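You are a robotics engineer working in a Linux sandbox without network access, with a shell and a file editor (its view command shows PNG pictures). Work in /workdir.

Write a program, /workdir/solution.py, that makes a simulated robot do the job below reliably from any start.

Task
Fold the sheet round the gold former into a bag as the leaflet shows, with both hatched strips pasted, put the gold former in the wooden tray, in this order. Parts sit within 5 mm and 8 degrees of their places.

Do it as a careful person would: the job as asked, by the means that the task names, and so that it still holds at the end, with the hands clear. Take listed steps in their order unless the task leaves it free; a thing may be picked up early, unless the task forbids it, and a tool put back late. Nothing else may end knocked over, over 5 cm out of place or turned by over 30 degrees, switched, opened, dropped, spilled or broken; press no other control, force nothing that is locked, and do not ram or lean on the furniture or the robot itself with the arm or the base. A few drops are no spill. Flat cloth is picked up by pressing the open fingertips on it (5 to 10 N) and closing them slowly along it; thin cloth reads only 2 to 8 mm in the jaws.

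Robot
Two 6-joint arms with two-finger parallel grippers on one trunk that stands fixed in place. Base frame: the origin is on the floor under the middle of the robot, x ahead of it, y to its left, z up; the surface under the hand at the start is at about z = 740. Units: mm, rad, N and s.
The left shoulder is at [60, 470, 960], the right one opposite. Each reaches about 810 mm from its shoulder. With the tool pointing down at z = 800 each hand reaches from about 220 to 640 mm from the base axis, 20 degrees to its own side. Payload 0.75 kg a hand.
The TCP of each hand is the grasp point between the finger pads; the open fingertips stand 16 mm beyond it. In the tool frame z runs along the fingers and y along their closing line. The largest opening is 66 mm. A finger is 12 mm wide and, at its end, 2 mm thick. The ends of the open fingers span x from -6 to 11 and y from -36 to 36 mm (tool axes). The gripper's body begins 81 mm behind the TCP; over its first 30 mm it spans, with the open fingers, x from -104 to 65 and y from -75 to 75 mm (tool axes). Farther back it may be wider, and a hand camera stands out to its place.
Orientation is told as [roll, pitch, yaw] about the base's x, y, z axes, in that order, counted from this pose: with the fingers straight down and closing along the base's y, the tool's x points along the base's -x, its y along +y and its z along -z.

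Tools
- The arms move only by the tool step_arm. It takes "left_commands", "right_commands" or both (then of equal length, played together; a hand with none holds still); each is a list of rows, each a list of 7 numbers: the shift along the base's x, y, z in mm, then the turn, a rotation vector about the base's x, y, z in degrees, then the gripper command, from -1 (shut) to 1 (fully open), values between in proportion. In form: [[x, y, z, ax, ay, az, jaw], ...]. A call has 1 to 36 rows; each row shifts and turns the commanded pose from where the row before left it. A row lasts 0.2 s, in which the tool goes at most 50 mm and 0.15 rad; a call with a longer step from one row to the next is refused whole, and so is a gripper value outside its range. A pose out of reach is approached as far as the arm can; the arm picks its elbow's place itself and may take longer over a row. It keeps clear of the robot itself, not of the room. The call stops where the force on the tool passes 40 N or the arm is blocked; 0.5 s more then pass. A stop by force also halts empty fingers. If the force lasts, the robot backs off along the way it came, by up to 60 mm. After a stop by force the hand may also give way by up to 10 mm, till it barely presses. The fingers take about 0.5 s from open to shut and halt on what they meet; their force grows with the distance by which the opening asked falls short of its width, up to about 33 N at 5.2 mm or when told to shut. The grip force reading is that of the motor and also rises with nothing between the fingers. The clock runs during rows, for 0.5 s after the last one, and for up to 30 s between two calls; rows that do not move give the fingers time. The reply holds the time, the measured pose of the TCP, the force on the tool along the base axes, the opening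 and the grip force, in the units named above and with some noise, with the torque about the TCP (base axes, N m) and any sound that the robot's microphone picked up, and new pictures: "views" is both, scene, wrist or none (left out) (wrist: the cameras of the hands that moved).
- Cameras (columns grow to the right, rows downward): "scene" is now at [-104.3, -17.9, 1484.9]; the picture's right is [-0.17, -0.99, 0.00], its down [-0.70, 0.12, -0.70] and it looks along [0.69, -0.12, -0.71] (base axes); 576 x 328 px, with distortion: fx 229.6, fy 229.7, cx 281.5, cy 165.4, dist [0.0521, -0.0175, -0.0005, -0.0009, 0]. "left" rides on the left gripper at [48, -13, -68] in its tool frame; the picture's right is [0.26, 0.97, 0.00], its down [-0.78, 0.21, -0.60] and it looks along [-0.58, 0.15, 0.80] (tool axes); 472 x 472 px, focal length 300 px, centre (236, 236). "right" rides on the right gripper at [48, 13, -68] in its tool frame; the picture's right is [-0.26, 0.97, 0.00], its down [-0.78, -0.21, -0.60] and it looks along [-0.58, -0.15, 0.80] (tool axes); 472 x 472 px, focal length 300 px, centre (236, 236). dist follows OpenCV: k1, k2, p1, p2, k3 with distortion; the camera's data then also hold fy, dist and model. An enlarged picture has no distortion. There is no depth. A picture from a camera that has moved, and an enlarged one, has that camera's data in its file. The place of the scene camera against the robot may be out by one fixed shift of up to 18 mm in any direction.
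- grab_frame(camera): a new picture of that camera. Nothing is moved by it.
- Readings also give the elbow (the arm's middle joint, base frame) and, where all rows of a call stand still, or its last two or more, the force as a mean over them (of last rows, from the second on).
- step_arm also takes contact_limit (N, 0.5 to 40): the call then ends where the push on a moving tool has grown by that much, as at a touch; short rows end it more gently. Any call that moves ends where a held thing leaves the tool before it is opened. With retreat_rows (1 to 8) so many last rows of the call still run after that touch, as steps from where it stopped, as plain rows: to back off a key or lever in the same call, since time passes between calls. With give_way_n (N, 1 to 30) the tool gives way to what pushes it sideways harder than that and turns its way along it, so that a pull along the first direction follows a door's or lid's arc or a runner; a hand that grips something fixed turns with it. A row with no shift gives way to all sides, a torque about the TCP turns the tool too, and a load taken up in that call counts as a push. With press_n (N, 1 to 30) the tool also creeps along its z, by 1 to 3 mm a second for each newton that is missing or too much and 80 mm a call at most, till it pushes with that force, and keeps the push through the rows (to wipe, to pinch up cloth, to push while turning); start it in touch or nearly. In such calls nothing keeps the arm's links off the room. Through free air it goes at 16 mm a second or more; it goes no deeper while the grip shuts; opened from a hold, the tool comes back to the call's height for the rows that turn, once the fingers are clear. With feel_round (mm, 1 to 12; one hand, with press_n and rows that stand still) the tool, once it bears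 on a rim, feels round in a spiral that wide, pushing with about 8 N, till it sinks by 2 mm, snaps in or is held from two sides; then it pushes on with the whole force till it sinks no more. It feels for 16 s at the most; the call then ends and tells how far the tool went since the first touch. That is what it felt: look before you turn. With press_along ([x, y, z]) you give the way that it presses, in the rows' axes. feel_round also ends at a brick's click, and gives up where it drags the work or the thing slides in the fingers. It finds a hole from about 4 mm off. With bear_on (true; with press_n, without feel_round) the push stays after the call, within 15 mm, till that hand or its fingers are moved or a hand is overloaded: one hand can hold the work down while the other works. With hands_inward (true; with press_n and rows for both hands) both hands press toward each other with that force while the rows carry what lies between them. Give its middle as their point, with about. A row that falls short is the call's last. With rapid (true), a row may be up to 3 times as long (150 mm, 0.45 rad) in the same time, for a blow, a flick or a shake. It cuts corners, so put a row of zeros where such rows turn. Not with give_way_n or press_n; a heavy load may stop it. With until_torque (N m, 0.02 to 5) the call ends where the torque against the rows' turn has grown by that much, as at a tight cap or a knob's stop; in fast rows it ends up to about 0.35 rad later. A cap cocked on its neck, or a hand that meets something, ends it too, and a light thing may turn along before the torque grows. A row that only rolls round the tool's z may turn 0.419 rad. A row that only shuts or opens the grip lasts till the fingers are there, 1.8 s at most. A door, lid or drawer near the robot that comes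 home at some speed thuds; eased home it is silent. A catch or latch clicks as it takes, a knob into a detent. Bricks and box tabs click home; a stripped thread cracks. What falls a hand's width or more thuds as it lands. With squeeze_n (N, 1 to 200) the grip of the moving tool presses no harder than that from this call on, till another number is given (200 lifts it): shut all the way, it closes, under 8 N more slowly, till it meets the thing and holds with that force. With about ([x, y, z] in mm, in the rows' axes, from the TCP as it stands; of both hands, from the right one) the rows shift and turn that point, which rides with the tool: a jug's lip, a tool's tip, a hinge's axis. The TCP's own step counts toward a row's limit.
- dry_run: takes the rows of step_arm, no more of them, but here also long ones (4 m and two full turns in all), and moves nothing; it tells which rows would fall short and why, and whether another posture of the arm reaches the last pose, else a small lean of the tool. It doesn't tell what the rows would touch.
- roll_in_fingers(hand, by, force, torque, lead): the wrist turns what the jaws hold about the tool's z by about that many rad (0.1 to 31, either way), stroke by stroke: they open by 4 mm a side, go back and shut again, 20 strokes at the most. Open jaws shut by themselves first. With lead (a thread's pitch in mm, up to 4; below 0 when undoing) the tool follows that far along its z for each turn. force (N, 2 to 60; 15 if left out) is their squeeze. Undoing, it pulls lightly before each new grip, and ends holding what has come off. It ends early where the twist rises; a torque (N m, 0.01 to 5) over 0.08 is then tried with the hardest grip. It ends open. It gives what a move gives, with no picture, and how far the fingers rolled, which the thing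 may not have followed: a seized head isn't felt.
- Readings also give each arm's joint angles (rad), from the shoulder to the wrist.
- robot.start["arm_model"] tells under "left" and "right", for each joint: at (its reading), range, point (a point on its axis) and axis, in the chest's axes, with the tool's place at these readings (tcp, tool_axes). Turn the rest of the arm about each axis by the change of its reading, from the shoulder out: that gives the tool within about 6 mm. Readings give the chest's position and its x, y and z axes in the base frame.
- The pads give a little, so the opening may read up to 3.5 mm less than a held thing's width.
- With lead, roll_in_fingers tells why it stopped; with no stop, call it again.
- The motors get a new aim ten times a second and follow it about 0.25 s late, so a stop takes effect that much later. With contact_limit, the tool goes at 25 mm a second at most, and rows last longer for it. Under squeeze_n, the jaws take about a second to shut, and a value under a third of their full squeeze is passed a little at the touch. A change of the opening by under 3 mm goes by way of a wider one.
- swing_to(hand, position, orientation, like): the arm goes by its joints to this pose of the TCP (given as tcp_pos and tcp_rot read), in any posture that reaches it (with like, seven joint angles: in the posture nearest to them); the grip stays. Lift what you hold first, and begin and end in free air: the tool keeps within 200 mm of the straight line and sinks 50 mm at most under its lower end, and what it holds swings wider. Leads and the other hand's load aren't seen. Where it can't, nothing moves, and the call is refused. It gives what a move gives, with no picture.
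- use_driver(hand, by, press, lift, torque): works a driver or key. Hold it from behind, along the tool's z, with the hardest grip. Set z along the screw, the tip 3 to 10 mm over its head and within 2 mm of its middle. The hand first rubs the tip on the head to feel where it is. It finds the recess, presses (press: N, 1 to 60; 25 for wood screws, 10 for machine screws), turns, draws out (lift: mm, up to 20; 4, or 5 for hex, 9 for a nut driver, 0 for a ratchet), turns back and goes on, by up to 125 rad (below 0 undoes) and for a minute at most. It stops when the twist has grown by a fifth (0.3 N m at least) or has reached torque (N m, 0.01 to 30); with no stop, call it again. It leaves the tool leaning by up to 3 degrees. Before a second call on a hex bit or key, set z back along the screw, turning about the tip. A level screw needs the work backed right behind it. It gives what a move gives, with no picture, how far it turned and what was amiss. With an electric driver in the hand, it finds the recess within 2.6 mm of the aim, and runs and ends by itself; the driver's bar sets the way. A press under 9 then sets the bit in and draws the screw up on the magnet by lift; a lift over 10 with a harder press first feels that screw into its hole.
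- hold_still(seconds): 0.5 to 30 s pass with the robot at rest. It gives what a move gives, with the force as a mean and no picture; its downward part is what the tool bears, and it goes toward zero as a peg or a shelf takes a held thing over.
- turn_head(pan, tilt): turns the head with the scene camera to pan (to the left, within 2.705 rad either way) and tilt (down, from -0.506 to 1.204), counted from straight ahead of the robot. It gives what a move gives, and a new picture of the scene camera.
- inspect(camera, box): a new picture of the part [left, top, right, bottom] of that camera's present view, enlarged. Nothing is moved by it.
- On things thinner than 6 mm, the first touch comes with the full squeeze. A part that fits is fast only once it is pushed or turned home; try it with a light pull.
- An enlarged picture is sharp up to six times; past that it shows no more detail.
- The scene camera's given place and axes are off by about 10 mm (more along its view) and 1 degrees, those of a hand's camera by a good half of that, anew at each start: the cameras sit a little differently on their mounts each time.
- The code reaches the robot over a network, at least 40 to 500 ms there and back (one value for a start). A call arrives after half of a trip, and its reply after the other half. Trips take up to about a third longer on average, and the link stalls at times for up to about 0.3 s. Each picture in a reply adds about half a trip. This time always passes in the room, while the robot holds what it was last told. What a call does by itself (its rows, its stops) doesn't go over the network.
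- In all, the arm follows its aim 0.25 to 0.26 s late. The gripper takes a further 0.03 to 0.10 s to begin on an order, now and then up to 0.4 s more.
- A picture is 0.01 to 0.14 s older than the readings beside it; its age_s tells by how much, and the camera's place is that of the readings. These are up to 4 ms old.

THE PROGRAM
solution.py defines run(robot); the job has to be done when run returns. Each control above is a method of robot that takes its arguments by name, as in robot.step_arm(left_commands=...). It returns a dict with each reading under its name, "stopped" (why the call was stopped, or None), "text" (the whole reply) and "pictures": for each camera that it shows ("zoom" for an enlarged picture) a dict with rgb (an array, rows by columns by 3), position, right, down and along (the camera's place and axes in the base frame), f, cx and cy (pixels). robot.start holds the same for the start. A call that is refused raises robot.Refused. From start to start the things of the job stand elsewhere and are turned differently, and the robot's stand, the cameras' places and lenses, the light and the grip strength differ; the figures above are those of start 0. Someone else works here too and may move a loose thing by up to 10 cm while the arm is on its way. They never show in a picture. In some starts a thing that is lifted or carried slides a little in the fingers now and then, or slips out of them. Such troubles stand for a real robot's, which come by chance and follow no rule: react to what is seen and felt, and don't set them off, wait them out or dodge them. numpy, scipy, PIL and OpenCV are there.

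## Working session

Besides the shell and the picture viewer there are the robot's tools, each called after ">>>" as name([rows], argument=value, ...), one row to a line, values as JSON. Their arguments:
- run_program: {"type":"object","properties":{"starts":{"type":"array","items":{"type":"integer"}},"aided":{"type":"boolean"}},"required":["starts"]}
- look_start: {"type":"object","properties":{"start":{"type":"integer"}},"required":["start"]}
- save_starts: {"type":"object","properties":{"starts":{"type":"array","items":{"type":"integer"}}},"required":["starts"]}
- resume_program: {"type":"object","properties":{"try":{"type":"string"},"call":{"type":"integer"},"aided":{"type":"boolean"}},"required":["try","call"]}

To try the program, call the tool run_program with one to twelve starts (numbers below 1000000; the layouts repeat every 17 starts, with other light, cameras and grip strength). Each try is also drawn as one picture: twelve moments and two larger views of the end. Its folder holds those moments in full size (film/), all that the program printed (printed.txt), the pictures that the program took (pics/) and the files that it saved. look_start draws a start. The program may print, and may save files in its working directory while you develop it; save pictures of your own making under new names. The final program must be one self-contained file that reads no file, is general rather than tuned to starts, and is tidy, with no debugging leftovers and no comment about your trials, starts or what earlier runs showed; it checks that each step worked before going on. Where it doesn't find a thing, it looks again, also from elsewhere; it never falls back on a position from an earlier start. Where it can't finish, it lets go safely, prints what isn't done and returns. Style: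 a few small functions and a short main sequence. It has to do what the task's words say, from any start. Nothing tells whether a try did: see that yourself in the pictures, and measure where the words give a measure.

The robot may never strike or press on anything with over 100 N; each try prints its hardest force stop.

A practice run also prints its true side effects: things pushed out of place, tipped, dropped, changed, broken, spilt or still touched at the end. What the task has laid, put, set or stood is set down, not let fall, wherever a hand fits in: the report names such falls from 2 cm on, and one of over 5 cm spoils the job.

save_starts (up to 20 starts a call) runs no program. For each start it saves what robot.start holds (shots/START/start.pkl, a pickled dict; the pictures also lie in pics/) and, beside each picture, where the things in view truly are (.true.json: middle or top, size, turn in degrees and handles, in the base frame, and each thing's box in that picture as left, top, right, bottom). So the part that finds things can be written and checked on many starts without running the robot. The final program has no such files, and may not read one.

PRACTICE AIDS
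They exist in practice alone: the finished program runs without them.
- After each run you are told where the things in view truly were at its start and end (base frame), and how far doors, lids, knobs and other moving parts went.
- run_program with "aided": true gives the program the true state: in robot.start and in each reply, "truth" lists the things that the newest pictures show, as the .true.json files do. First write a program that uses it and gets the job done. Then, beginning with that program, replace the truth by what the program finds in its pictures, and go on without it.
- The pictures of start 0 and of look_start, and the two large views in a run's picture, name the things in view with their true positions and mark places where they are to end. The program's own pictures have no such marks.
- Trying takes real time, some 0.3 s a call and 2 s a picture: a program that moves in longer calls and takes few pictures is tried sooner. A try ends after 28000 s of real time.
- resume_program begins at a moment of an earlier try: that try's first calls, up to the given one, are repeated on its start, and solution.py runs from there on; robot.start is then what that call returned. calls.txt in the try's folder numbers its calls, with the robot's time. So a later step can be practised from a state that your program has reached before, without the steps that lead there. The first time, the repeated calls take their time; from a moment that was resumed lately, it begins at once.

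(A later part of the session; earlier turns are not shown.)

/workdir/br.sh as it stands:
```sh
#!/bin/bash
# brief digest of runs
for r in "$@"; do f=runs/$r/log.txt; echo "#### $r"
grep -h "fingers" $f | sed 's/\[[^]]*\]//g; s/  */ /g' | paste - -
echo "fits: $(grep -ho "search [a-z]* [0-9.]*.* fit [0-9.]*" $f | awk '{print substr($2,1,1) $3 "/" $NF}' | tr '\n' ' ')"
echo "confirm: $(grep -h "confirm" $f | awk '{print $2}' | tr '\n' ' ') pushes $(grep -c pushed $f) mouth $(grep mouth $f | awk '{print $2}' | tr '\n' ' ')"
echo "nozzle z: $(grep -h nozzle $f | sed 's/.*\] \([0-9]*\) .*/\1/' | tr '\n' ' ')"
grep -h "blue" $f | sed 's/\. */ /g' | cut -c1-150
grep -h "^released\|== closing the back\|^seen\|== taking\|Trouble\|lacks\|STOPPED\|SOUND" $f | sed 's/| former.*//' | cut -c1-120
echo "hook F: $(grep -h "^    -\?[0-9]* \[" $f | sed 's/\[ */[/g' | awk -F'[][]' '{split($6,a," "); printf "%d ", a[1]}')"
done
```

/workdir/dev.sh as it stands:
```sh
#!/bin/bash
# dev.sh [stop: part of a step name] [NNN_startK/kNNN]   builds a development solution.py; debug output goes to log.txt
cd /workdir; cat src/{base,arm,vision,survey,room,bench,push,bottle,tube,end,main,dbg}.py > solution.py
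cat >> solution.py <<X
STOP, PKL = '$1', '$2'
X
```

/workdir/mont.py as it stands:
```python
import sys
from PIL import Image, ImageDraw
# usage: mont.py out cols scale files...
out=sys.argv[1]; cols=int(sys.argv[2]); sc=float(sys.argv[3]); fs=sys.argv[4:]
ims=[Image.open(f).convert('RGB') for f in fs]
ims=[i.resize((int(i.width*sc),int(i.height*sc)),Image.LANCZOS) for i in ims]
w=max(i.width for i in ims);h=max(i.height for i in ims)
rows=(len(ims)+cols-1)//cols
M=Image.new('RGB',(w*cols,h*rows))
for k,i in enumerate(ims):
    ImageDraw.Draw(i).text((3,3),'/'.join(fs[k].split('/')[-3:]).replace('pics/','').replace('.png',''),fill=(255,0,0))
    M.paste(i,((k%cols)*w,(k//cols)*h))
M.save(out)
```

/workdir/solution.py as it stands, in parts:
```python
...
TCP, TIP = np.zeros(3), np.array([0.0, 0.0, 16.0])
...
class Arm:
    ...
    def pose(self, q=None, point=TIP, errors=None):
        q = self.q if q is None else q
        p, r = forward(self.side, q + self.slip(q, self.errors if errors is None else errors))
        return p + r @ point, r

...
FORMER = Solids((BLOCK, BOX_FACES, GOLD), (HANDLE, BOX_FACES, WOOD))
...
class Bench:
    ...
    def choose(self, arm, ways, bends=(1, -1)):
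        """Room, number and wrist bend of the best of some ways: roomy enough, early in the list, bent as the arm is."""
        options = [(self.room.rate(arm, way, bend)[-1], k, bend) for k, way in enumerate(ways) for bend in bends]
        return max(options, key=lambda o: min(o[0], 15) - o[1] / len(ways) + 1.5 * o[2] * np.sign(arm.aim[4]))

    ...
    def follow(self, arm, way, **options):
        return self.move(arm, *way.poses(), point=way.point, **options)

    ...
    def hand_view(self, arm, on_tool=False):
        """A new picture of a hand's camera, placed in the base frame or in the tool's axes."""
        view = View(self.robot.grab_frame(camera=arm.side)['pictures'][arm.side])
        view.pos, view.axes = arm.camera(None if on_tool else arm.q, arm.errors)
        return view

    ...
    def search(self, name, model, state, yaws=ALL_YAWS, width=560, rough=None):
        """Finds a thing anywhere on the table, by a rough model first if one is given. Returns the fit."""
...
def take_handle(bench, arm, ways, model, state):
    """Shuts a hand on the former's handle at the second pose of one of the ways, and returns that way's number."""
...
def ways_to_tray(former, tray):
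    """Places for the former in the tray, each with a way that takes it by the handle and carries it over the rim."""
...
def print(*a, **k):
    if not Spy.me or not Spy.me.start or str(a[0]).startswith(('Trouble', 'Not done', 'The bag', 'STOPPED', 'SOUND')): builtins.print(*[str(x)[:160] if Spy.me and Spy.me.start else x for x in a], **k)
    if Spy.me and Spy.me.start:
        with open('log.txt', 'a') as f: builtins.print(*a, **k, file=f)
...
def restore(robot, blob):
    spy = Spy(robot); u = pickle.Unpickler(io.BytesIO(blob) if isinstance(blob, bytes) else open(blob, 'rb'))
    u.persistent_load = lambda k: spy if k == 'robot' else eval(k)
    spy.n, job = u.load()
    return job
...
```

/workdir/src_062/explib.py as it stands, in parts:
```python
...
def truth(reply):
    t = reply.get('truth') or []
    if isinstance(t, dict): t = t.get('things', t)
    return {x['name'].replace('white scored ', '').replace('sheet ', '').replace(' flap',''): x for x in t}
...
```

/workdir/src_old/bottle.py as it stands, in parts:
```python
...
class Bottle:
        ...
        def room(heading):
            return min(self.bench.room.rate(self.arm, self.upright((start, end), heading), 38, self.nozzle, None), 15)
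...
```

>>> run_program(starts=[25,26,27,29,31,32], aided=true)

```text
start 25: the program ran to its end; ended at 686 s after 309 calls; force stops 0; side effects: none; picture: runs/065_start25/film.png
truly, at the start (base frame, mm): white scored sheet middle [408.0, 120.0, 740.0], turned 107.0 degrees; gold former middle [376.0, 110.0, 765.0], turned 107.0 degrees; tray top [405.0, -125.0, 745.0], turned -86.0 degrees; paste bottle middle [380.0, 430.0, 821.0], turned -90.0 degrees; white scored sheet right back flap middle [369.0, 243.0, 760.0], turned to 6.4 degrees (shut 90.0, open 0.0); white scored sheet right point flap middle [462.0, 270.0, 759.0], turned to -0.0 degrees (shut 90.0, open 0.0); wooden tray middle [405.0, -125.0, 750.0], turned -86.0 degrees; white scored sheet right side flap middle [384.0, 191.0, 746.0], turned to 11.4 degrees (shut 90.0, open 0.0); white scored sheet right tuck flap middle [474.0, 219.0, 746.0], turned to -0.0 degrees (shut 90.0, open 0.0); white scored sheet left back flap middle [446.0, -3.0, 760.0], turned to 6.4 degrees (shut 90.0, open 0.0); white scored sheet bottom flap middle [506.0, 150.0, 748.0], turned to 19.9 degrees (shut 90.0, open 0.0); white scored sheet left side flap middle [429.0, 48.0, 745.0], turned to 11.4 degrees (shut 90.0, open 0.0); leaflet middle [687.0, 233.0, 873.0], turned -95.0 degrees; white scored sheet left tuck flap middle [518.0, 76.0, 745.0], turned to -0.0 degrees (shut 90.0, open 0.0); white scored sheet left point flap middle [537.0, 28.0, 759.0], turned to -0.0 degrees (shut 90.0, open 0.0)
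truly, at the end (base frame, mm): white scored sheet middle [373.0, 308.0, 740.0], turned -179.0 degrees; gold former middle [406.0, -126.0, 769.0], turned 94.0 degrees; tray top [405.0, -125.0, 745.0], turned -86.0 degrees; paste bottle middle [380.0, 431.0, 821.0], turned -90.0 degrees; white scored sheet left point flap middle [393.0, 388.0, 774.0], turned to 89.5 degrees (shut 90.0, open 0.0); white scored sheet right point flap middle [351.0, 388.0, 776.0], turned to 89.5 degrees (shut 90.0, open 0.0); white scored sheet left tuck flap middle [408.0, 387.0, 765.0], turned to 89.0 degrees (shut 90.0, open 0.0); white scored sheet bottom flap middle [371.0, 389.0, 763.0], turned to 90.5 degrees (shut 90.0, open 0.0); white scored sheet right tuck flap middle [335.0, 386.0, 766.0], turned to 89.0 degrees (shut 90.0, open 0.0); white scored sheet left back flap middle [392.0, 307.0, 790.0], turned to 90.8 degrees (shut 90.0, open 0.0); white scored sheet right back flap middle [355.0, 306.0, 792.0], turned to 88.5 degrees (shut 90.0, open 0.0); white scored sheet left side flap middle [423.0, 308.0, 766.0], turned to 90.0 degrees (shut 90.0, open 0.0); white scored sheet right side flap middle [324.0, 305.0, 766.0], turned to 91.6 degrees (shut 90.0, open 0.0)
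truly, parts that move: white scored sheet right back flap turns from 90 (shut) to 0 (open) degrees: 6.4 at the start, 5.9 to 90.1 on the way, 88.5 at the end; white scored sheet right point flap turns from 90 (shut) to 0 (open) degrees: -0 at the start, -0 to 90.5 on the way, 89.5 at the end; white scored sheet right side flap turns from 90 (shut) to 0 (open) degrees: 11.4 at the start, 10.5 to 91.6 on the way, 91.6 at the end; white scored sheet right tuck flap turns from 90 (shut) to 0 (open) degrees: -0 at the start, -0 to 89.7 on the way, 89 at the end; white scored sheet left back flap turns from 90 (shut) to 0 (open) degrees: 6.4 at the start, 6.4 to 90.8 on the way, 90.8 at the end; white scored sheet bottom flap turns from 90 (shut) to 0 (open) degrees: 19.9 at the start, 16.4 to 90.5 on the way, 90.5 at the end; white scored sheet left side flap turns from 90 (shut) to 0 (open) degrees: 11.4 at the start, 11.4 to 91.7 on the way, 90 at the end; white scored sheet left tuck flap turns from 90 (shut) to 0 (open) degrees: -0 at the start, -0 to 89.1 on the way, 89 at the end
The bag is done

start 26: the program ran to its end; ended at 816 s after 339 calls; force stops 0; side effects: none; picture: runs/065_start26/film.png
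truly, at the start (base frame, mm): white scored sheet middle [359.0, 3.0, 740.0], turned 106.0 degrees; gold former middle [327.0, -6.0, 765.0], turned 106.0 degrees; tray top [470.0, -242.0, 745.0], turned -96.0 degrees; wooden tray middle [470.0, -242.0, 750.0], turned -96.0 degrees; white scored sheet left back flap middle [392.0, -120.0, 760.0], turned to 6.4 degrees (shut 90.0, open 0.0); white scored sheet left point flap middle [485.0, -93.0, 759.0], turned to -0.0 degrees (shut 90.0, open 0.0); white scored sheet left side flap middle [378.0, -69.0, 745.0], turned to 11.4 degrees (shut 90.0, open 0.0); white scored sheet left tuck flap middle [468.0, -44.0, 745.0], turned to -0.0 degrees (shut 90.0, open 0.0); white scored sheet right back flap middle [323.0, 127.0, 760.0], turned to 6.4 degrees (shut 90.0, open 0.0); white scored sheet right side flap middle [337.0, 75.0, 746.0], turned to 11.4 degrees (shut 90.0, open 0.0); white scored sheet right point flap middle [417.0, 152.0, 759.0], turned to -0.0 degrees (shut 90.0, open 0.0); white scored sheet right tuck flap middle [427.0, 100.0, 746.0], turned to -0.0 degrees (shut 90.0, open 0.0); white scored sheet bottom flap middle [458.0, 31.0, 748.0], turned to 19.9 degrees (shut 90.0, open 0.0); paste bottle middle [380.0, 330.0, 821.0], turned -90.0 degrees; finished printed bag middle [760.0, -280.0, 820.0], turned -98.0 degrees; finished printed bag middle [730.0, -430.0, 820.0], turned -107.0 degrees
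truly, at the end (base frame, mm): white scored sheet middle [324.0, 179.0, 740.0], turned -161.0 degrees; gold former middle [457.0, -383.0, 769.0], turned 93.0 degrees; tray top [458.0, -381.0, 745.0], turned -87.0 degrees; paste bottle middle [381.0, 331.0, 821.0], turned -90.0 degrees; wooden tray middle [458.0, -381.0, 750.0], turned -87.0 degrees; white scored sheet left point flap middle [317.0, 262.0, 774.0], turned to 89.5 degrees (shut 90.0, open 0.0); white scored sheet left tuck flap middle [332.0, 265.0, 765.0], turned to 89.0 degrees (shut 90.0, open 0.0); white scored sheet right point flap middle [278.0, 248.0, 776.0], turned to 89.5 degrees (shut 90.0, open 0.0); white scored sheet bottom flap middle [297.0, 256.0, 763.0], turned to 90.5 degrees (shut 90.0, open 0.0); white scored sheet left back flap middle [342.0, 184.0, 790.0], turned to 90.1 degrees (shut 90.0, open 0.0); white scored sheet right tuck flap middle [264.0, 241.0, 766.0], turned to 89.0 degrees (shut 90.0, open 0.0); white scored sheet left side flap middle [372.0, 194.0, 766.0], turned to 90.6 degrees (shut 90.0, open 0.0); white scored sheet right back flap middle [307.0, 172.0, 791.0], turned to 89.9 degrees (shut 90.0, open 0.0); finished printed bag middle [730.0, -430.0, 820.0], turned -107.0 degrees
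truly, parts that move: white scored sheet left back flap turns from 90 (shut) to 0 (open) degrees: 6.4 at the start, 6.4 to 90.3 on the way, 90.1 at the end; white scored sheet left point flap turns from 90 (shut) to 0 (open) degrees: -0 at the start, -0 to 90.6 on the way, 89.5 at the end; white scored sheet left side flap turns from 90 (shut) to 0 (open) degrees: 11.4 at the start, 11.4 to 91 on the way, 90.6 at the end; white scored sheet left tuck flap turns from 90 (shut) to 0 (open) degrees: -0 at the start, -0 to 89.8 on the way, 89 at the end; white scored sheet right back flap turns from 90 (shut) to 0 (open) degrees: 6.4 at the start, 6.3 to 90 on the way, 89.9 at the end; white scored sheet right side flap turns from 90 (shut) to 0 (open) degrees: 11.4 at the start, 11 to 91.1 on the way, 91 at the end; white scored sheet right point flap turns from 90 (shut) to 0 (open) degrees: -0 at the start, -0 to 90.6 on the way, 89.5 at the end; white scored sheet right tuck flap turns from 90 (shut) to 0 (open) degrees: -0 at the start, -0 to 89.9 on the way, 89 at the end
Trouble while putting the former in the tray: a thing is not where it was expected
The bag is done

start 27: the program ran to its end; ended at 897 s after 324 calls; force stops 0; side effects: none; picture: runs/065_start27/film.png
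truly, at the start (base frame, mm): white scored sheet middle [481.0, 98.0, 740.0], turned 125.0 degrees; gold former middle [453.0, 79.0, 765.0], turned 125.0 degrees; tray top [450.0, -181.0, 745.0], turned -87.0 degrees; white scored sheet right back flap middle [405.0, 203.0, 760.0], turned to 6.4 degrees (shut 90.0, open 0.0); white scored sheet right side flap middle [436.0, 159.0, 746.0], turned to 11.4 degrees (shut 90.0, open 0.0); white scored sheet right point flap middle [485.0, 257.0, 759.0], turned to -0.0 degrees (shut 90.0, open 0.0); wooden tray middle [450.0, -181.0, 750.0], turned -87.0 degrees; white scored sheet right tuck flap middle [512.0, 213.0, 746.0], turned to -0.0 degrees (shut 90.0, open 0.0); paste bottle middle [480.0, 380.0, 821.0], turned -90.0 degrees; white scored sheet bottom flap middle [564.0, 157.0, 748.0], turned to 19.9 degrees (shut 90.0, open 0.0); white scored sheet left side flap middle [523.0, 36.0, 745.0], turned to 11.4 degrees (shut 90.0, open 0.0); white scored sheet left back flap middle [554.0, -7.0, 760.0], turned to 6.4 degrees (shut 90.0, open 0.0); white scored sheet left tuck flap middle [599.0, 91.0, 745.0], turned to -0.0 degrees (shut 90.0, open 0.0); white scored sheet left point flap middle [632.0, 51.0, 759.0], turned to -0.0 degrees (shut 90.0, open 0.0); leaflet middle [773.0, 94.0, 873.0], turned -103.0 degrees
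truly, at the end (base frame, mm): white scored sheet middle [357.0, 263.0, 740.0], turned -162.0 degrees; gold former middle [451.0, -184.0, 769.0], turned 93.0 degrees; tray top [450.0, -181.0, 745.0], turned -87.0 degrees; paste bottle middle [482.0, 381.0, 821.0], turned -89.0 degrees; white scored sheet left point flap middle [352.0, 346.0, 774.0], turned to 90.0 degrees (shut 90.0, open 0.0); white scored sheet left tuck flap middle [366.0, 349.0, 765.0], turned to 89.3 degrees (shut 90.0, open 0.0); white scored sheet right point flap middle [312.0, 333.0, 776.0], turned to 90.0 degrees (shut 90.0, open 0.0); white scored sheet bottom flap middle [331.0, 340.0, 763.0], turned to 90.5 degrees (shut 90.0, open 0.0); white scored sheet left back flap middle [375.0, 268.0, 790.0], turned to 89.9 degrees (shut 90.0, open 0.0); white scored sheet right tuck flap middle [298.0, 327.0, 766.0], turned to 89.3 degrees (shut 90.0, open 0.0); white scored sheet right back flap middle [339.0, 256.0, 791.0], turned to 90.1 degrees (shut 90.0, open 0.0); white scored sheet left side flap middle [404.0, 278.0, 766.0], turned to 90.9 degrees (shut 90.0, open 0.0); white scored sheet right side flap middle [310.0, 246.0, 766.0], turned to 90.8 degrees (shut 90.0, open 0.0)
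truly, parts that move: white scored sheet right back flap turns from 90 (shut) to 0 (open) degrees: 6.4 at the start, 6 to 90.1 on the way, 90.1 at the end; white scored sheet right side flap turns from 90 (shut) to 0 (open) degrees: 11.4 at the start, 10.5 to 90.9 on the way, 90.8 at the end; white scored sheet right point flap turns from 90 (shut) to 0 (open) degrees: -0 at the start, -0 to 90.6 on the way, 90 at the end; white scored sheet right tuck flap turns from 90 (shut) to 0 (open) degrees: -0 at the start, -0 to 89.8 on the way, 89.3 at the end; white scored sheet bottom flap turns from 90 (shut) to 0 (open) degrees: 19.9 at the start, 16.5 to 90.5 on the way, 90.5 at the end; white scored sheet left side flap turns from 90 (shut) to 0 (open) degrees: 11.4 at the start, 11.4 to 91.7 on the way, 90.9 at the end; white scored sheet left back flap turns from 90 (shut) to 0 (open) degrees: 6.4 at the start, 6.4 to 90 on the way, 89.9 at the end; white scored sheet left tuck flap turns from 90 (shut) to 0 (open) degrees: -0 at the start, -0 to 89.9 on the way, 89.3 at the end
The bag is done

start 29: the program ran to its end; ended at 703 s after 314 calls; force stops 0; side effects: none; picture: runs/065_start29/film.png
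truly, at the start (base frame, mm): white scored sheet middle [371.0, 152.0, 740.0], turned 145.0 degrees; gold former middle [352.0, 125.0, 765.0], turned 145.0 degrees; tray top [521.0, -205.0, 745.0], turned -91.0 degrees; paste bottle middle [430.0, 380.0, 821.0], turned -90.0 degrees; white scored sheet bottom flap middle [430.0, 236.0, 748.0], turned to 19.9 degrees (shut 90.0, open 0.0); white scored sheet right tuck flap middle [362.0, 271.0, 746.0], turned to -0.0 degrees (shut 90.0, open 0.0); white scored sheet left tuck flap middle [485.0, 185.0, 745.0], turned to -0.0 degrees (shut 90.0, open 0.0); white scored sheet right point flap middle [322.0, 304.0, 759.0], turned to -0.0 degrees (shut 90.0, open 0.0); white scored sheet left point flap middle [529.0, 158.0, 759.0], turned to -0.0 degrees (shut 90.0, open 0.0); white scored sheet right side flap middle [309.0, 194.0, 746.0], turned to 11.4 degrees (shut 90.0, open 0.0); white scored sheet left side flap middle [431.0, 108.0, 745.0], turned to 11.4 degrees (shut 90.0, open 0.0); white scored sheet right back flap middle [264.0, 226.0, 760.0], turned to 6.4 degrees (shut 90.0, open 0.0); white scored sheet left back flap middle [475.0, 78.0, 760.0], turned to 6.4 degrees (shut 90.0, open 0.0); leaflet middle [756.0, 195.0, 873.0], turned -100.0 degrees; wooden tray middle [521.0, -205.0, 750.0], turned -91.0 degrees
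truly, at the end (base frame, mm): white scored sheet middle [324.0, 213.0, 740.0], turned -177.0 degrees; gold former middle [523.0, -206.0, 769.0], turned 89.0 degrees; paste bottle middle [429.0, 380.0, 821.0], turned -90.0 degrees; white scored sheet left point flap middle [340.0, 294.0, 774.0], turned to 90.0 degrees (shut 90.0, open 0.0); white scored sheet left tuck flap middle [355.0, 293.0, 765.0], turned to 89.2 degrees (shut 90.0, open 0.0); white scored sheet right point flap middle [298.0, 291.0, 776.0], turned to 89.6 degrees (shut 90.0, open 0.0); white scored sheet bottom flap middle [320.0, 294.0, 763.0], turned to 90.5 degrees (shut 90.0, open 0.0); white scored sheet right tuck flap middle [283.0, 289.0, 766.0], turned to 89.1 degrees (shut 90.0, open 0.0); white scored sheet left back flap middle [343.0, 213.0, 790.0], turned to 89.2 degrees (shut 90.0, open 0.0); white scored sheet right back flap middle [305.0, 210.0, 791.0], turned to 90.8 degrees (shut 90.0, open 0.0); white scored sheet left side flap middle [374.0, 214.0, 766.0], turned to 91.6 degrees (shut 90.0, open 0.0); white scored sheet right side flap middle [275.0, 208.0, 766.0], turned to 90.1 degrees (shut 90.0, open 0.0)
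truly, parts that move: white scored sheet bottom flap turns from 90 (shut) to 0 (open) degrees: 19.9 at the start, 16.5 to 90.5 on the way, 90.5 at the end; white scored sheet right tuck flap turns from 90 (shut) to 0 (open) degrees: -0 at the start, -0 to 89.8 on the way, 89.1 at the end; white scored sheet left tuck flap turns from 90 (shut) to 0 (open) degrees: -0 at the start, -0 to 89.8 on the way, 89.2 at the end; white scored sheet right point flap turns from 90 (shut) to 0 (open) degrees: -0 at the start, -0 to 90.6 on the way, 89.6 at the end; white scored sheet left point flap turns from 90 (shut) to 0 (open) degrees: -0 at the start, -0 to 90.6 on the way, 90 at the end; white scored sheet right side flap turns from 90 (shut) to 0 (open) degrees: 11.4 at the start, 9.5 to 90.1 on the way, 90.1 at the end; white scored sheet left side flap turns from 90 (shut) to 0 (open) degrees: 11.4 at the start, 11.4 to 91.7 on the way, 91.6 at the end; white scored sheet right back flap turns from 90 (shut) to 0 (open) degrees: 6.4 at the start, 5.6 to 90.9 on the way, 90.8 at the end
The bag is done

start 31: the program ran to its end; ended at 702 s after 306 calls; force stops 0; side effects: none; picture: runs/065_start31/film.png
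truly, at the start (base frame, mm): white scored sheet middle [437.0, 225.0, 740.0], turned 78.0 degrees; gold former middle [404.0, 233.0, 765.0], turned 78.0 degrees; tray top [435.0, -137.0, 745.0], turned -74.0 degrees; paste bottle middle [380.0, 480.0, 821.0], turned -90.0 degrees; white scored sheet right back flap middle [464.0, 352.0, 760.0], turned to 6.4 degrees (shut 90.0, open 0.0); white scored sheet right side flap middle [452.0, 299.0, 746.0], turned to 11.4 degrees (shut 90.0, open 0.0); white scored sheet left back flap middle [409.0, 101.0, 760.0], turned to 6.4 degrees (shut 90.0, open 0.0); wooden tray middle [435.0, -137.0, 750.0], turned -74.0 degrees; white scored sheet right point flap middle [558.0, 329.0, 759.0], turned to -0.0 degrees (shut 90.0, open 0.0); white scored sheet left point flap middle [503.0, 82.0, 759.0], turned to -0.0 degrees (shut 90.0, open 0.0); white scored sheet right tuck flap middle [543.0, 279.0, 746.0], turned to -0.0 degrees (shut 90.0, open 0.0); white scored sheet left side flap middle [420.0, 153.0, 745.0], turned to 11.4 degrees (shut 90.0, open 0.0); white scored sheet bottom flap middle [537.0, 203.0, 748.0], turned to 19.9 degrees (shut 90.0, open 0.0); white scored sheet left tuck flap middle [511.0, 133.0, 745.0], turned to -0.0 degrees (shut 90.0, open 0.0); leaflet middle [701.0, 257.0, 873.0], turned -77.0 degrees
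truly, at the end (base frame, mm): white scored sheet middle [444.0, 295.0, 740.0], turned 156.0 degrees; gold former middle [438.0, -140.0, 769.0], turned 106.0 degrees; tray top [435.0, -137.0, 745.0], turned -74.0 degrees; paste bottle middle [379.0, 480.0, 821.0], turned -89.0 degrees; white scored sheet right point flap middle [457.0, 377.0, 776.0], turned to 90.0 degrees (shut 90.0, open 0.0); white scored sheet right tuck flap middle [443.0, 382.0, 766.0], turned to 89.2 degrees (shut 90.0, open 0.0); white scored sheet right back flap middle [426.0, 302.0, 792.0], turned to 89.8 degrees (shut 90.0, open 0.0); white scored sheet left point flap middle [495.0, 359.0, 774.0], turned to 90.0 degrees (shut 90.0, open 0.0); white scored sheet bottom flap middle [477.0, 369.0, 763.0], turned to 90.5 degrees (shut 90.0, open 0.0); white scored sheet left back flap middle [460.0, 286.0, 790.0], turned to 89.4 degrees (shut 90.0, open 0.0); white scored sheet right side flap middle [398.0, 314.0, 766.0], turned to 90.3 degrees (shut 90.0, open 0.0); white scored sheet left tuck flap middle [509.0, 352.0, 765.0], turned to 89.2 degrees (shut 90.0, open 0.0); white scored sheet left side flap middle [488.0, 273.0, 766.0], turned to 91.3 degrees (shut 90.0, open 0.0)
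truly, parts that move: white scored sheet right back flap turns from 90 (shut) to 0 (open) degrees: 6.4 at the start, 6.1 to 90.1 on the way, 89.8 at the end; white scored sheet right side flap turns from 90 (shut) to 0 (open) degrees: 11.4 at the start, 10.5 to 90.3 on the way, 90.3 at the end; white scored sheet left back flap turns from 90 (shut) to 0 (open) degrees: 6.4 at the start, 6.4 to 89.5 on the way, 89.4 at the end; white scored sheet right point flap turns from 90 (shut) to 0 (open) degrees: -0 at the start, -0 to 90.5 on the way, 90 at the end; white scored sheet left point flap turns from 90 (shut) to 0 (open) degrees: -0 at the start, -0 to 90.5 on the way, 90 at the end; white scored sheet right tuck flap turns from 90 (shut) to 0 (open) degrees: -0 at the start, -0 to 89.8 on the way, 89.2 at the end; white scored sheet left side flap turns from 90 (shut) to 0 (open) degrees: 11.4 at the start, 11.4 to 91.6 on the way, 91.3 at the end; white scored sheet bottom flap turns from 90 (shut) to 0 (open) degrees: 19.9 at the start, 16.5 to 90.5 on the way, 90.5 at the end
The bag is done

start 32: the program ran to its end; ended at 744 s after 334 calls; force stops 0; side effects: none; picture: runs/065_start32/film.png
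truly, at the start (base frame, mm): white scored sheet middle [380.0, 83.0, 740.0], turned -27.0 degrees; gold former middle [395.0, 113.0, 765.0], turned -27.0 degrees; tray top [491.0, -237.0, 745.0], turned -79.0 degrees; white scored sheet left back flap middle [267.0, 143.0, 760.0], turned to 6.4 degrees (shut 90.0, open 0.0); white scored sheet left side flap middle [314.0, 119.0, 745.0], turned to 11.4 degrees (shut 90.0, open 0.0); white scored sheet right point flap middle [449.0, -60.0, 759.0], turned to -0.0 degrees (shut 90.0, open 0.0); white scored sheet bottom flap middle [333.0, -8.0, 748.0], turned to 19.9 degrees (shut 90.0, open 0.0); white scored sheet right tuck flap middle [405.0, -33.0, 746.0], turned to -0.0 degrees (shut 90.0, open 0.0); white scored sheet left point flap middle [224.0, 56.0, 759.0], turned to -0.0 degrees (shut 90.0, open 0.0); white scored sheet left tuck flap middle [272.0, 36.0, 745.0], turned to -0.0 degrees (shut 90.0, open 0.0); white scored sheet right side flap middle [447.0, 50.0, 746.0], turned to 11.4 degrees (shut 90.0, open 0.0); paste bottle middle [430.0, 380.0, 821.0], turned -90.0 degrees; white scored sheet right back flap middle [495.0, 25.0, 760.0], turned to 6.4 degrees (shut 90.0, open 0.0); wooden tray middle [491.0, -237.0, 750.0], turned -79.0 degrees
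truly, at the end (base frame, mm): white scored sheet middle [329.0, 217.0, 740.0], turned -155.0 degrees; gold former middle [492.0, -236.0, 769.0], turned 101.0 degrees; tray top [491.0, -237.0, 745.0], turned -79.0 degrees; wooden tray middle [491.0, -237.0, 750.0], turned -79.0 degrees
truly, parts that move: white scored sheet left back flap turns from 90 (shut) to 0 (open) degrees: 6.4 at the start, 6.4 to 90.3 on the way, 90.2 at the end; white scored sheet left side flap turns from 90 (shut) to 0 (open) degrees: 11.4 at the start, 11.4 to 91.7 on the way, 90.6 at the end; white scored sheet right point flap turns from 90 (shut) to 0 (open) degrees: -0 at the start, -0 to 90.6 on the way, 90 at the end; white scored sheet bottom flap turns from 90 (shut) to 0 (open) degrees: 19.9 at the start, 16.2 to 90.5 on the way, 90.5 at the end; white scored sheet right tuck flap turns from 90 (shut) to 0 (open) degrees: -0 at the start, -0 to 89.8 on the way, 89.2 at the end; white scored sheet left point flap turns from 90 (shut) to 0 (open) degrees: -0 at the start, -0 to 90.6 on the way, 90 at the end; white scored sheet left tuck flap turns from 90 (shut) to 0 (open) degrees: -0 at the start, -0 to 89.9 on the way, 89.2 at the end; white scored sheet right side flap turns from 90 (shut) to 0 (open) degrees: 11.4 at the start, 9 to 91.1 on the way, 91.1 at the end
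Trouble while putting the former in the tray: a thing is not where it was expected
The bag is done
```

```bash
cd /workdir; ./br.sh 065_start{25,26,27,29,31,32} | grep -v "blue\|^released" | cut -c1-200 | sed 's/ | sheet.*t[0-9] $//' 
```

```text
#### 065_start25
0.79 0.78 0.76 0.78 0.85 0.66 0.8 0.86 0.76 fingers 0.81	0.85 0.91 0.77 0.86 0.76 0.83 0.91 fingers 0.77
fits: h0.91/0.54 t0.95/0.51 s0.93/0.44 s0.93/0.96 h0.94/0.64 t0.96/0.98 s0.91/0.95 s0.85/0.95 h0.93/0.64 t0.96/0.99 s0.84/0.87 s0.84/0.81 s0.76/0.77 h0.93/0.64 t0.96/1.01 f0.92/0.99 
confirm: 0.97 0.96 0.89 0.99 0.94 0.87 0.74 0.81 0.99 0.83 1.0 0.72 0.89 0.89 0.87 0.89  pushes 3 mouth 83 83 84 -77 
nozzle z: 759 834 781 834 820 770 758 836 766 835 820 768 
== closing the back seam t=309 92 89 90 90 0 0 0 0 20
seen 78 t=404 92 89 90 90 76 0 0 0 20
seen 78 t=423 92 89 90 90 76 75 0 0 20
seen 66 t=438 92 89 90 90 81 65 69 0 20
seen 78 t=451 92 89 90 90 75 83 62 77 20
seen 90 t=539 90 91 92 88 89 89 90 90 90
== taking the bag off the former t=630 90 91 92 88 89 89 90 90 90
hook F: 19 22 27 22 16 16 17 16 18 17 17 17 19 17 20 19 19 18 19 20 20 21 20 22 26 31 32 33 35 35 12 
#### 065_start26
0.68 0.8 0.87 0.82 0.87 0.9 0.91 0.88 0.79 fingers 0.78	0.78 0.71 0.81 0.77 0.84 0.74 0.71 fingers 0.8
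fits: h0.88/0.65 t0.94/0.93 s0.85/0.9 s0.89/0.94 h0.92/0.66 t0.95/0.92 s0.89/0.94 s0.9/0.87 h0.9/0.66 t0.97/1.01 s0.85/0.77 s0.85/0.78 s0.79/0.71 s0.78/0.71 h0.9/0.66 t0.97/1.0 f0.92/0.87 t0.94/1.01 f
confirm: 0.94 0.94 0.94 1.0 0.82 0.86 0.76 0.86 1.0 0.81 0.99 0.67 1.0 0.73 0.8 0.92 0.11  "solution.py", = "solution.py", 0.92 0.51 0.57  pushes 4 mouth 81 81 83 -77 
nozzle z: 757 834 780 836 819 767 757 834 765 834 819 767 
== closing the back seam t=323 91 90 91 90 0 0 0 0 20
seen 84 t=457 91 90 91 90 81 0 0 0 20
seen 78 t=478 91 90 91 90 79 84 0 0 20
seen 78 t=496 91 90 91 90 84 76 79 0 20
seen 78 t=514 91 90 91 90 82 84 73 79 20
seen 90 t=611 91 90 91 90 89 89 90 90 90
== taking the bag off the former t=705 91 90 91 90 89 89 90 90 90
Trouble while putting the former in the tray: a thing is not where it was expected
    raise Trouble('a thing is not where it was expected')
<run_path>.Trouble: a thing is not where it was expected
hook F: 27 26 27 26 24 25 26 25 24 23 22 23 22 22 21 22 22 20 22 23 21 21 22 22 21 21 19 19 20 8 
#### 065_start27
0.84 0.8 0.88 0.84 0.82 0.82 0.83 0.81 0.73 fingers 0.72	0.85 0.65 0.78 0.69 0.95 0.65 0.78 fingers 0.84
fits: h0.9/0.61 t0.96/0.98 s0.82/0.56 s0.83/0.93 h0.94/0.64 t0.95/1.0 s0.83/0.93 s0.92/0.84 s0.93/0.87 h0.93/0.63 t0.94/1.0 s0.85/0.8 s0.83/0.74 s0.74/0.57 h0.92/0.64 t0.94/1.0 f0.93/1.0 
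confirm: 0.93 0.92 0.91 1.0 0.84 1.0 0.84 0.86 0.77 0.8 1.0 0.78 1.0 0.58 0.76 0.99 0.83 0.46  pushes 4 mouth 82 82 84 -77 
nozzle z: 758 834 780 836 819 770 758 835 766 834 821 770 
== closing the back seam t=418 91 90 91 90 0 0 0 0 20
seen 84 t=540 91 90 91 90 82 0 0 0 20
seen 84 t=564 91 90 91 90 80 84 0 0 20
seen 78 t=583 91 90 91 90 85 76 80 0 20
seen 78 t=600 91 90 91 90 82 84 74 79 20
seen 90 t=715 91 90 91 90 89 89 90 90 90
== taking the bag off the former t=826 91 90 91 90 89 89 90 90 90
hook F: 21 23 20 24 23 21 20 20 22 20 20 20 19 19 20 21 21 21 20 22 21 21 19 19 19 19 23 28 29 33 9 
#### 065_start29
0.74 0.91 0.92 0.92 0.9 0.93 0.91 0.8 0.95 fingers 0.82	0.76 0.89 0.83 0.88 0.85 0.62 0.72 fingers 0.83
fits: h0.9/0.63 t0.95/1.0 s0.83/0.9 s0.83/0.93 h0.94/0.63 t0.95/1.0 s0.83/0.92 s0.85/0.91 s0.92/0.86 h0.94/0.63 t0.95/1.0 s0.86/0.82 s0.86/0.76 s0.81/0.63 h0.93/0.63 t0.95/1.0 f0.94/1.0 
confirm: 0.93 0.93 0.9 1.0 0.92 1.0 0.86 0.84 0.82 0.75 1.0 0.79 1.0 0.64 0.8 1.0 0.88 0.69  pushes 4 mouth 81 81 83 -77 
nozzle z: 760 835 780 835 823 771 760 834 766 834 823 772 
== closing the back seam t=343 92 89 90 91 0 0 0 0 20
seen 84 t=440 92 89 90 91 79 0 0 0 20
seen 78 t=456 92 89 90 91 75 83 0 0 20
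seen 78 t=470 92 89 90 91 84 75 79 0 20
seen 72 t=483 92 89 90 91 81 84 72 78 20
seen 90 t=570 92 89 90 91 89 89 90 90 90
== taking the bag off the former t=650 92 89 90 91 89 89 90 90 90
hook F: 20 20 20 19 20 22 21 18 18 22 19 19 19 18 17 18 18 19 19 18 19 18 19 19 18 17 18 18 3 
#### 065_start31
0.91 0.85 0.95 0.95 0.9 0.92 0.97 0.94 0.92 fingers 0.84	0.8 0.9 0.83 0.83 0.84 0.86 0.88 fingers 0.82
fits: h0.93/0.56 t0.97/0.62 s0.84/0.43 s0.85/0.97 h0.94/0.64 t0.96/0.98 s0.84/0.96 s0.87/0.95 h0.94/0.64 t0.96/1.0 s0.86/0.86 s0.85/0.84 s0.79/0.78 h0.94/0.64 t0.96/0.97 f0.94/0.97 
confirm: 0.95 0.95 0.96 0.95 0.94 0.92 0.76 0.84 0.98 0.85 0.97 0.79 0.81 1.0 0.83 0.61  pushes 3 mouth 82 82 82 -77 
nozzle z: 759 834 780 836 822 769 759 832 768 837 821 771 
== closing the back seam t=309 92 89 90 90 0 0 0 0 20
seen 78 t=410 91 89 90 90 78 0 0 0 20
seen 78 t=430 91 89 90 90 74 76 0 0 20
seen 78 t=445 91 89 90 90 84 74 78 0 20
seen 72 t=459 91 90 90 90 81 83 72 76 20
seen 90 t=554 91 89 90 90 89 89 90 90 90
== taking the bag off the former t=646 91 89 90 90 89 89 90 90 90
hook F: 21 21 20 21 22 18 16 17 16 18 19 18 18 17 18 19 15 14 14 16 15 20 18 22 21 22 28 29 33 0 
#### 065_start32
0.85 0.94 0.77 0.86 0.86 0.73 0.82 0.93 0.81 fingers 0.68	0.83 0.83 0.9 0.92 0.91 0.95 0.82 fingers 0.79
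fits: h0.93/0.56 t0.97/0.97 s0.89/0.78 s0.89/0.91 h0.93/0.63 t0.96/0.94 s0.89/0.93 s0.83/0.96 s0.95/0.95 h0.94/0.63 t0.96/0.93 s0.77/0.77 s0.63/0.78 s0.78/0.75 h0.94/0.63 t0.96/0.92 f0.92/0.96 t0.96/0
confirm: 0.92 0.92 0.92 0.95 0.96 0.95 0.94 0.95 0.94 0.79 0.95 0.72 0.95 0.73 0.78 0.0 state) "solution.py", 1.0 0.72 0.61  pushes 4 mouth 85 85 84 -77 
nozzle z: 759 835 781 836 820 770 759 835 765 836 822 777 777 772 
== closing the back seam t=345 91 90 91 90 0 0 0 0 20
seen 66 t=441 91 90 91 90 81 0 0 0 20
seen 84 t=461 91 90 91 90 80 85 0 0 20
seen 78 t=474 91 90 91 90 85 80 79 0 20
seen 72 t=488 91 90 91 90 82 83 73 77 20
seen 90 t=588 91 90 91 90 89 89 90 90 90
== taking the bag off the former t=674 91 90 91 90 89 89 90 90 90
Trouble while putting the former in the tray: a thing is not where it was expected
    raise Trouble('a thing is not where it was expected')
<run_path>.Trouble: a thing is not where it was expected
hook F: 25 26 30 26 15 24 16 25 24 23 23 22 22 23 22 23 23 23 23 23 24 26 27 26 25 24 25 24 3 
```

```bash
cd /workdir; sed -n '/== taking/,$p' runs/065_start26/log.txt | grep -v "File\|~~\|^$" | cut -c1-170; for r in 25 27 31; do grep "^    -\?[0-9]* \[\|^off" runs/065_start$r/log.txt | tail -9 | cut -c1-110; done; sed -n '/== find_tray/,$p' runs/065_start32/log.txt | grep "search\|confirm" | cut -c1-120; python mont.py m.png 3 1 runs/065_start26/v*_Tfind_tray.jpg runs/065_start26/v*Tover.jpg runs/065_start26/v*moved.jpg runs/065_start26/v*TROUBLE.jpg
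```

```text
== taking the bag off the former t=705 91 90 91 90 89 89 90 90 90 | sheet [-183.8   -6.     0. ] 2 t0 | former [-0.6  0.  -1. ] 0 t0   (286)
   search tray 0.97 [ 468.3 -243.4   -5. ] fit 1.0 111 [ 468.3 -242.7   -5.5]
== find_tray t=719 91 90 91 90 89 89 90 90 90 | sheet [-183.8   -6.     0. ] 2 t0 | former [-0.6  0.  -1. ] 0 t0   (294)
   search former 0.92 [378.8   0.6 -70. ] fit 0.87 89 [380.5   3.6 -72.8]
   confirm 0.92 93 [-0.1  0.2  0. ]
over t=748 91 90 91 90 89 89 90 90 90 | sheet [-183.8   -6.     0. ] 2 t0 | former [224.9  10.8   5. ] 68 t3   (306)
   confirm 0.11 10 [-5.5  0.5  0.4]
Trouble while putting the former in the tray: a thing is not where it was expected
Traceback (most recent call last):
<run_path>.Trouble: a thing is not where it was expected
TROUBLE t=758 91 90 91 90 89 89 90 90 90 | sheet [-183.8   -6.     0. ] 2 t0 | former [ 2.1  2.3 11. ] 1 t12   (310)
   search tray 0.94 [ 457.  -382.5    5. ] fit 1.01 75 [ 457.4 -381.     3.3]
== find_tray t=770 91 90 91 90 89 89 90 90 90 | sheet [-183.8   -6.     0. ] 2 t0 | former [ 1.5  3.6 -1. ] 0 t0   (317)
   search former 0.92 [383.5   1.1 -75. ] fit 0.89 91 [384.3   3.5 -72.7]
   confirm 0.92 95 [-0.1  0.1  0.1]
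over t=801 91 90 91 90 89 89 90 90 90 | sheet [-183.8   -6.     0. ] 2 t0 | former [357.8 -40.4  30. ] 76 t1   (330)
   confirm 0.51 25 [ 1.3 -0.1 -0.2]
   tray bare 0.0
   confirm 0.57 45 [ 2.9 -3.8  0.2]
== putting the former in the tray t=811 91 90 91 90 89 89 90 90 90 | sheet [-183.8   -6.     0. ] 2 t0 | former [359.1 -39.7   4. ] 76 t0   (336)
The bag is done
    -55 [-48.   -2.5  50.5] [-2.4 -0.5] [22.9  4.5  0.3] [-9.2 -2.5  0.6]
    -61 [-50.5  -2.1  50.1] [-1.8 -0.1] [26.4  5.9 -1.6] [-13.1  -2.3   1.7]
    -67 [-53.8  -3.   50.2] [-1.4 -0. ] [31.3  6.8  2. ] [-21.4  -1.2   0.7]
    -73 [-57.1  -3.   50.1] [-1.7  0.1] [32.   4.2  2.7] [-25.1  -0.9   0.7]
    -79 [-61.9  -3.6  50.3] [-1.7  0.1] [33.   2.4  1.7] [-20.9  -1.2   1.4]
    -85 [-66.1  -4.2  50. ] [-2.  -0.1] [35.3  1.  -0.5] [-21.3  -1.3   1.4]
    -91 [-69.6  -4.6  50.2] [-2.  -0.1] [35.5 -0.3 -0.3] [-17.4  -2.    1.7]
    -97 [-107.5   -1.1   44.9] [-4.7 -0.9] [12.5  4.4  6.6] [-9.9 -0.9  9.8]
off t=622 90 91 92 88 89 89 90 90 90 | sheet [-185.8  -25.1    0. ] 14 t0 | former [1.2 0.4 2. ] -0 t1 tip [-1
    -53 [-50.2  -0.9  50.5] [-1.2 -0.2] [19.8  3.2  1.2] [-6.6 -2.1  0.6]
    -59 [-57.   -0.7  50. ] [-1.2 -0.2] [19.3  2.   1.4] [-8.5 -2.5  0.7]
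    -65 [-63.1  -1.1  50.2] [-1.2 -0.2] [19.2  1.3  0.7] [-8.5 -0.3  0.8]
    -71 [-65.   -0.9  50.3] [-1.  -0.2] [23.1  3.4 -0.8] [-10.4  -0.6  -0.5]
    -77 [-67.3  -1.   50.2] [1.4 0.8] [28.9  3.9 -0.1] [-20.6   2.7   0.2]
    -83 [-70.8  -1.2  50.2] [2.9 1.3] [29.2  0.8  0.3] [-19.4  -2.2  -1.4]
    -89 [-75.   -1.3  50.3] [2.9 1.3] [33.2  1.3  1.7] [-22.3  -0.2  -0.2]
    -95 [-122.    -6.5   39.8] [-1.5 -1.1] [9.2 4.6 4.8] [-6.4  1.6  6.1]
off t=818 91 90 91 90 89 89 90 90 90 | sheet [-196.7  -33.4    0. ] 18 t0 | former [-2.7  2.3 -1. ] 0 t0 tip [
    -43 [-40.1  -2.3  50.1] [-1.  0.] [18.2  6.1  0.3] [-16.5   2.8   1.8]
    -49 [-43.   -2.5  49.9] [-1.1 -0.1] [22.   7.8 -2.8] [-14.4   0.4   1.1]
    -55 [-49.8  -2.5  49.8] [-1.1 -0.1] [21.3  5.5  0.3] [-16.2   1.3   1.6]
    -61 [-53.9  -2.5  49.7] [-1.1 -0.1] [22.9  7.3 -0.4] [-17.8   0.4   0.9]
    -67 [-56.2  -3.1  50. ] [-1.7 -0.3] [28.3  6.5 -2.4] [-19.3   0.4  -0.3]
    -73 [-60.7  -2.8  49.8] [-1.  0.] [29.3  5.4 -1.9] [-23.3   0.3   0.2]
    -79 [-64.9  -2.8  49.9] [-0.9  0.1] [33.1  4.8  0.1] [-26.3   1.1   1.6]
    -85 [-100.6   -4.7   46. ] [-2.6 -0.7] [-0.2  3.9  0.9] [-9.4 -0.6  9.6]
off t=638 91 89 90 90 89 89 90 90 90 | sheet [-180.9   19.9    0. ] -14 t0 | former [ 2.7 -1.3  0. ] -1 t0 tip
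   search former 0.92 [397.5  41.  -65. ] fit 0.96 98 [398.   43.9 -67.3]
   confirm 0.0 0 [-0. -0.  0.]
    bench.confirm(model, state)
  File "solution.py", line 1053, in confirm
   search tray 0.96 [ 483.5 -240.4   10. ] fit 0.94 111 [ 484.1 -238.9   11.3]
   search former 0.91 [383.4 -12.9 -65. ] fit 0.99 102 [383.5  -8.8 -67.2]
   confirm 1.0 102 [ 0.   0.1 -0.1]
   confirm 0.72 56 [ 0.1 -0.4 -0.2]
   confirm 0.61 52 [ 4.4 -0.3  0.1]
```

View /workdir/m.png

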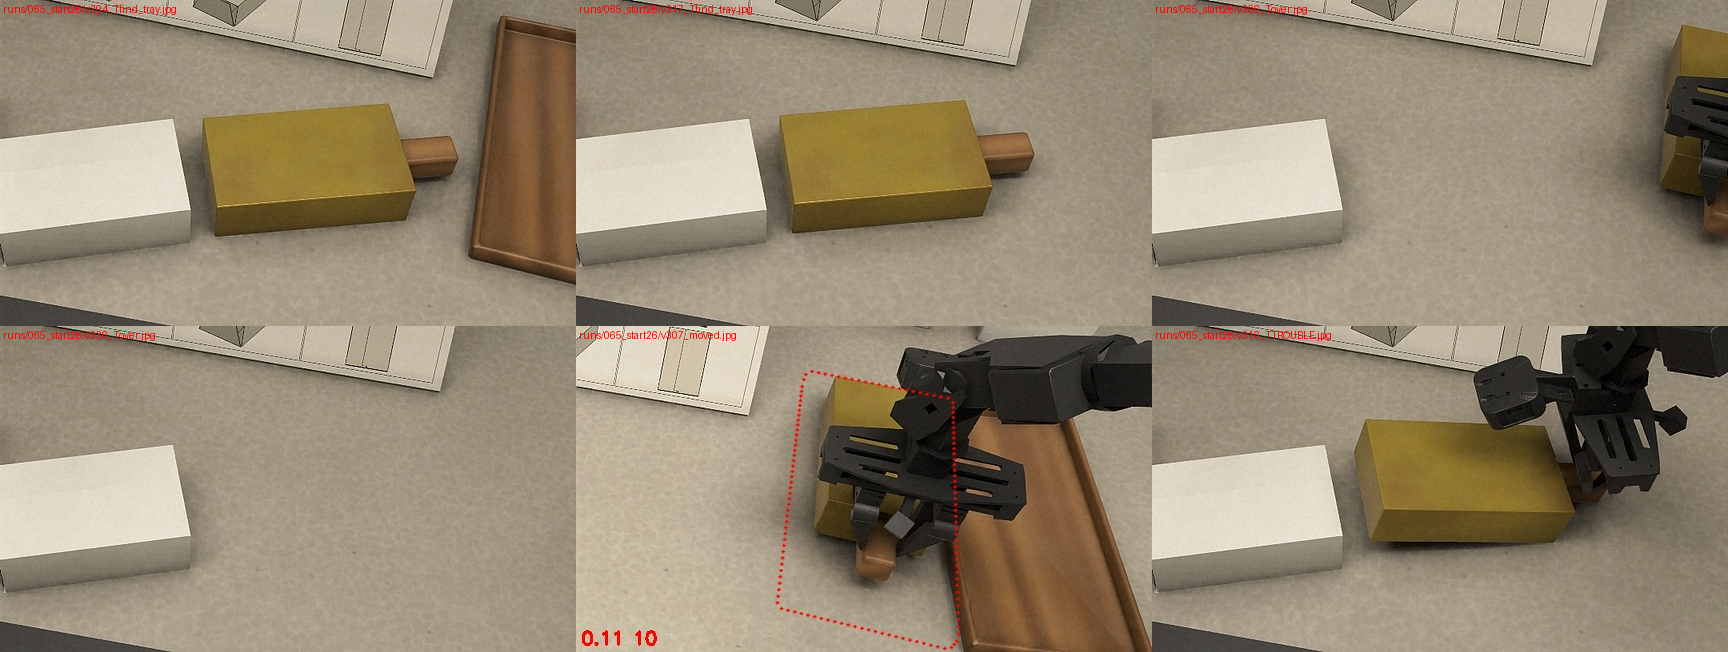

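```bash
cd /workdir; ls runs/065_start26/*.pkl | tail -3; sed -n '296,310p' runs/065_start26/calls.txt | tr '\n' ';'; cat > exp/e32.py <<'X'
def run(robot):
    b = bench = restore(robot, '/workdir/runs/065_start26/k295.pkl')
    former = bench.search('former', FORMER, bench.work[:3]).state
    goals, ways = zip(*ways_to_tray(former, bench.room.tray))
    arm = max(bench.arms[::-1], key=lambda a: min(bench.choose(a, ways)[0], 12))
    k = take_handle(bench, arm, ways, FORMER, former)
    way = ways[k]; print('way', k, arm.side)
    def look(i):
        v = bench.hand_view(arm); cv2.imwrite(f'w{i:02d}.png', np.hstack([v.rgb, masks(v)])[..., ::-1]); t = b.robot.truth['gold former']
        print(i, b.robot.t, arm.width, arm.force, t['centre'], t['tilt'], arm.pose(point=TCP)[0], v.gold.mean())
    def masks(v):
        o=v.rgb.copy(); o[v.gold]=255,255,0; o[v.wood]=255,0,0; o[v.dark]=0,0,120; return o
    look(1)
    for i in range(2, 11):
        bench.follow(arm, way[i:i + 1], step=11, within=2 if i == 2 else None); look(i)
X
./dev.sh; cat exp/e32.py >> solution.py
```

```text
runs/065_start26/k295.pkl
runs/065_start26/k318.pkl
runs/065_start26/k337.pkl
296 721.8 s inspect;297 722.4 s inspect;298 729.1 s step_arm;299 729.4 s inspect;300 732.4 s step_arm;301 733.9 s step_arm;302 735.9 s step_arm;303 738.1 s step_arm;304 739.6 s step_arm;305 747.5 s step_arm;306 747.7 s inspect;307 748.1 s inspect;308 753.6 s step_arm;309 758.5 s step_arm;310 758.8 s inspect;
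```

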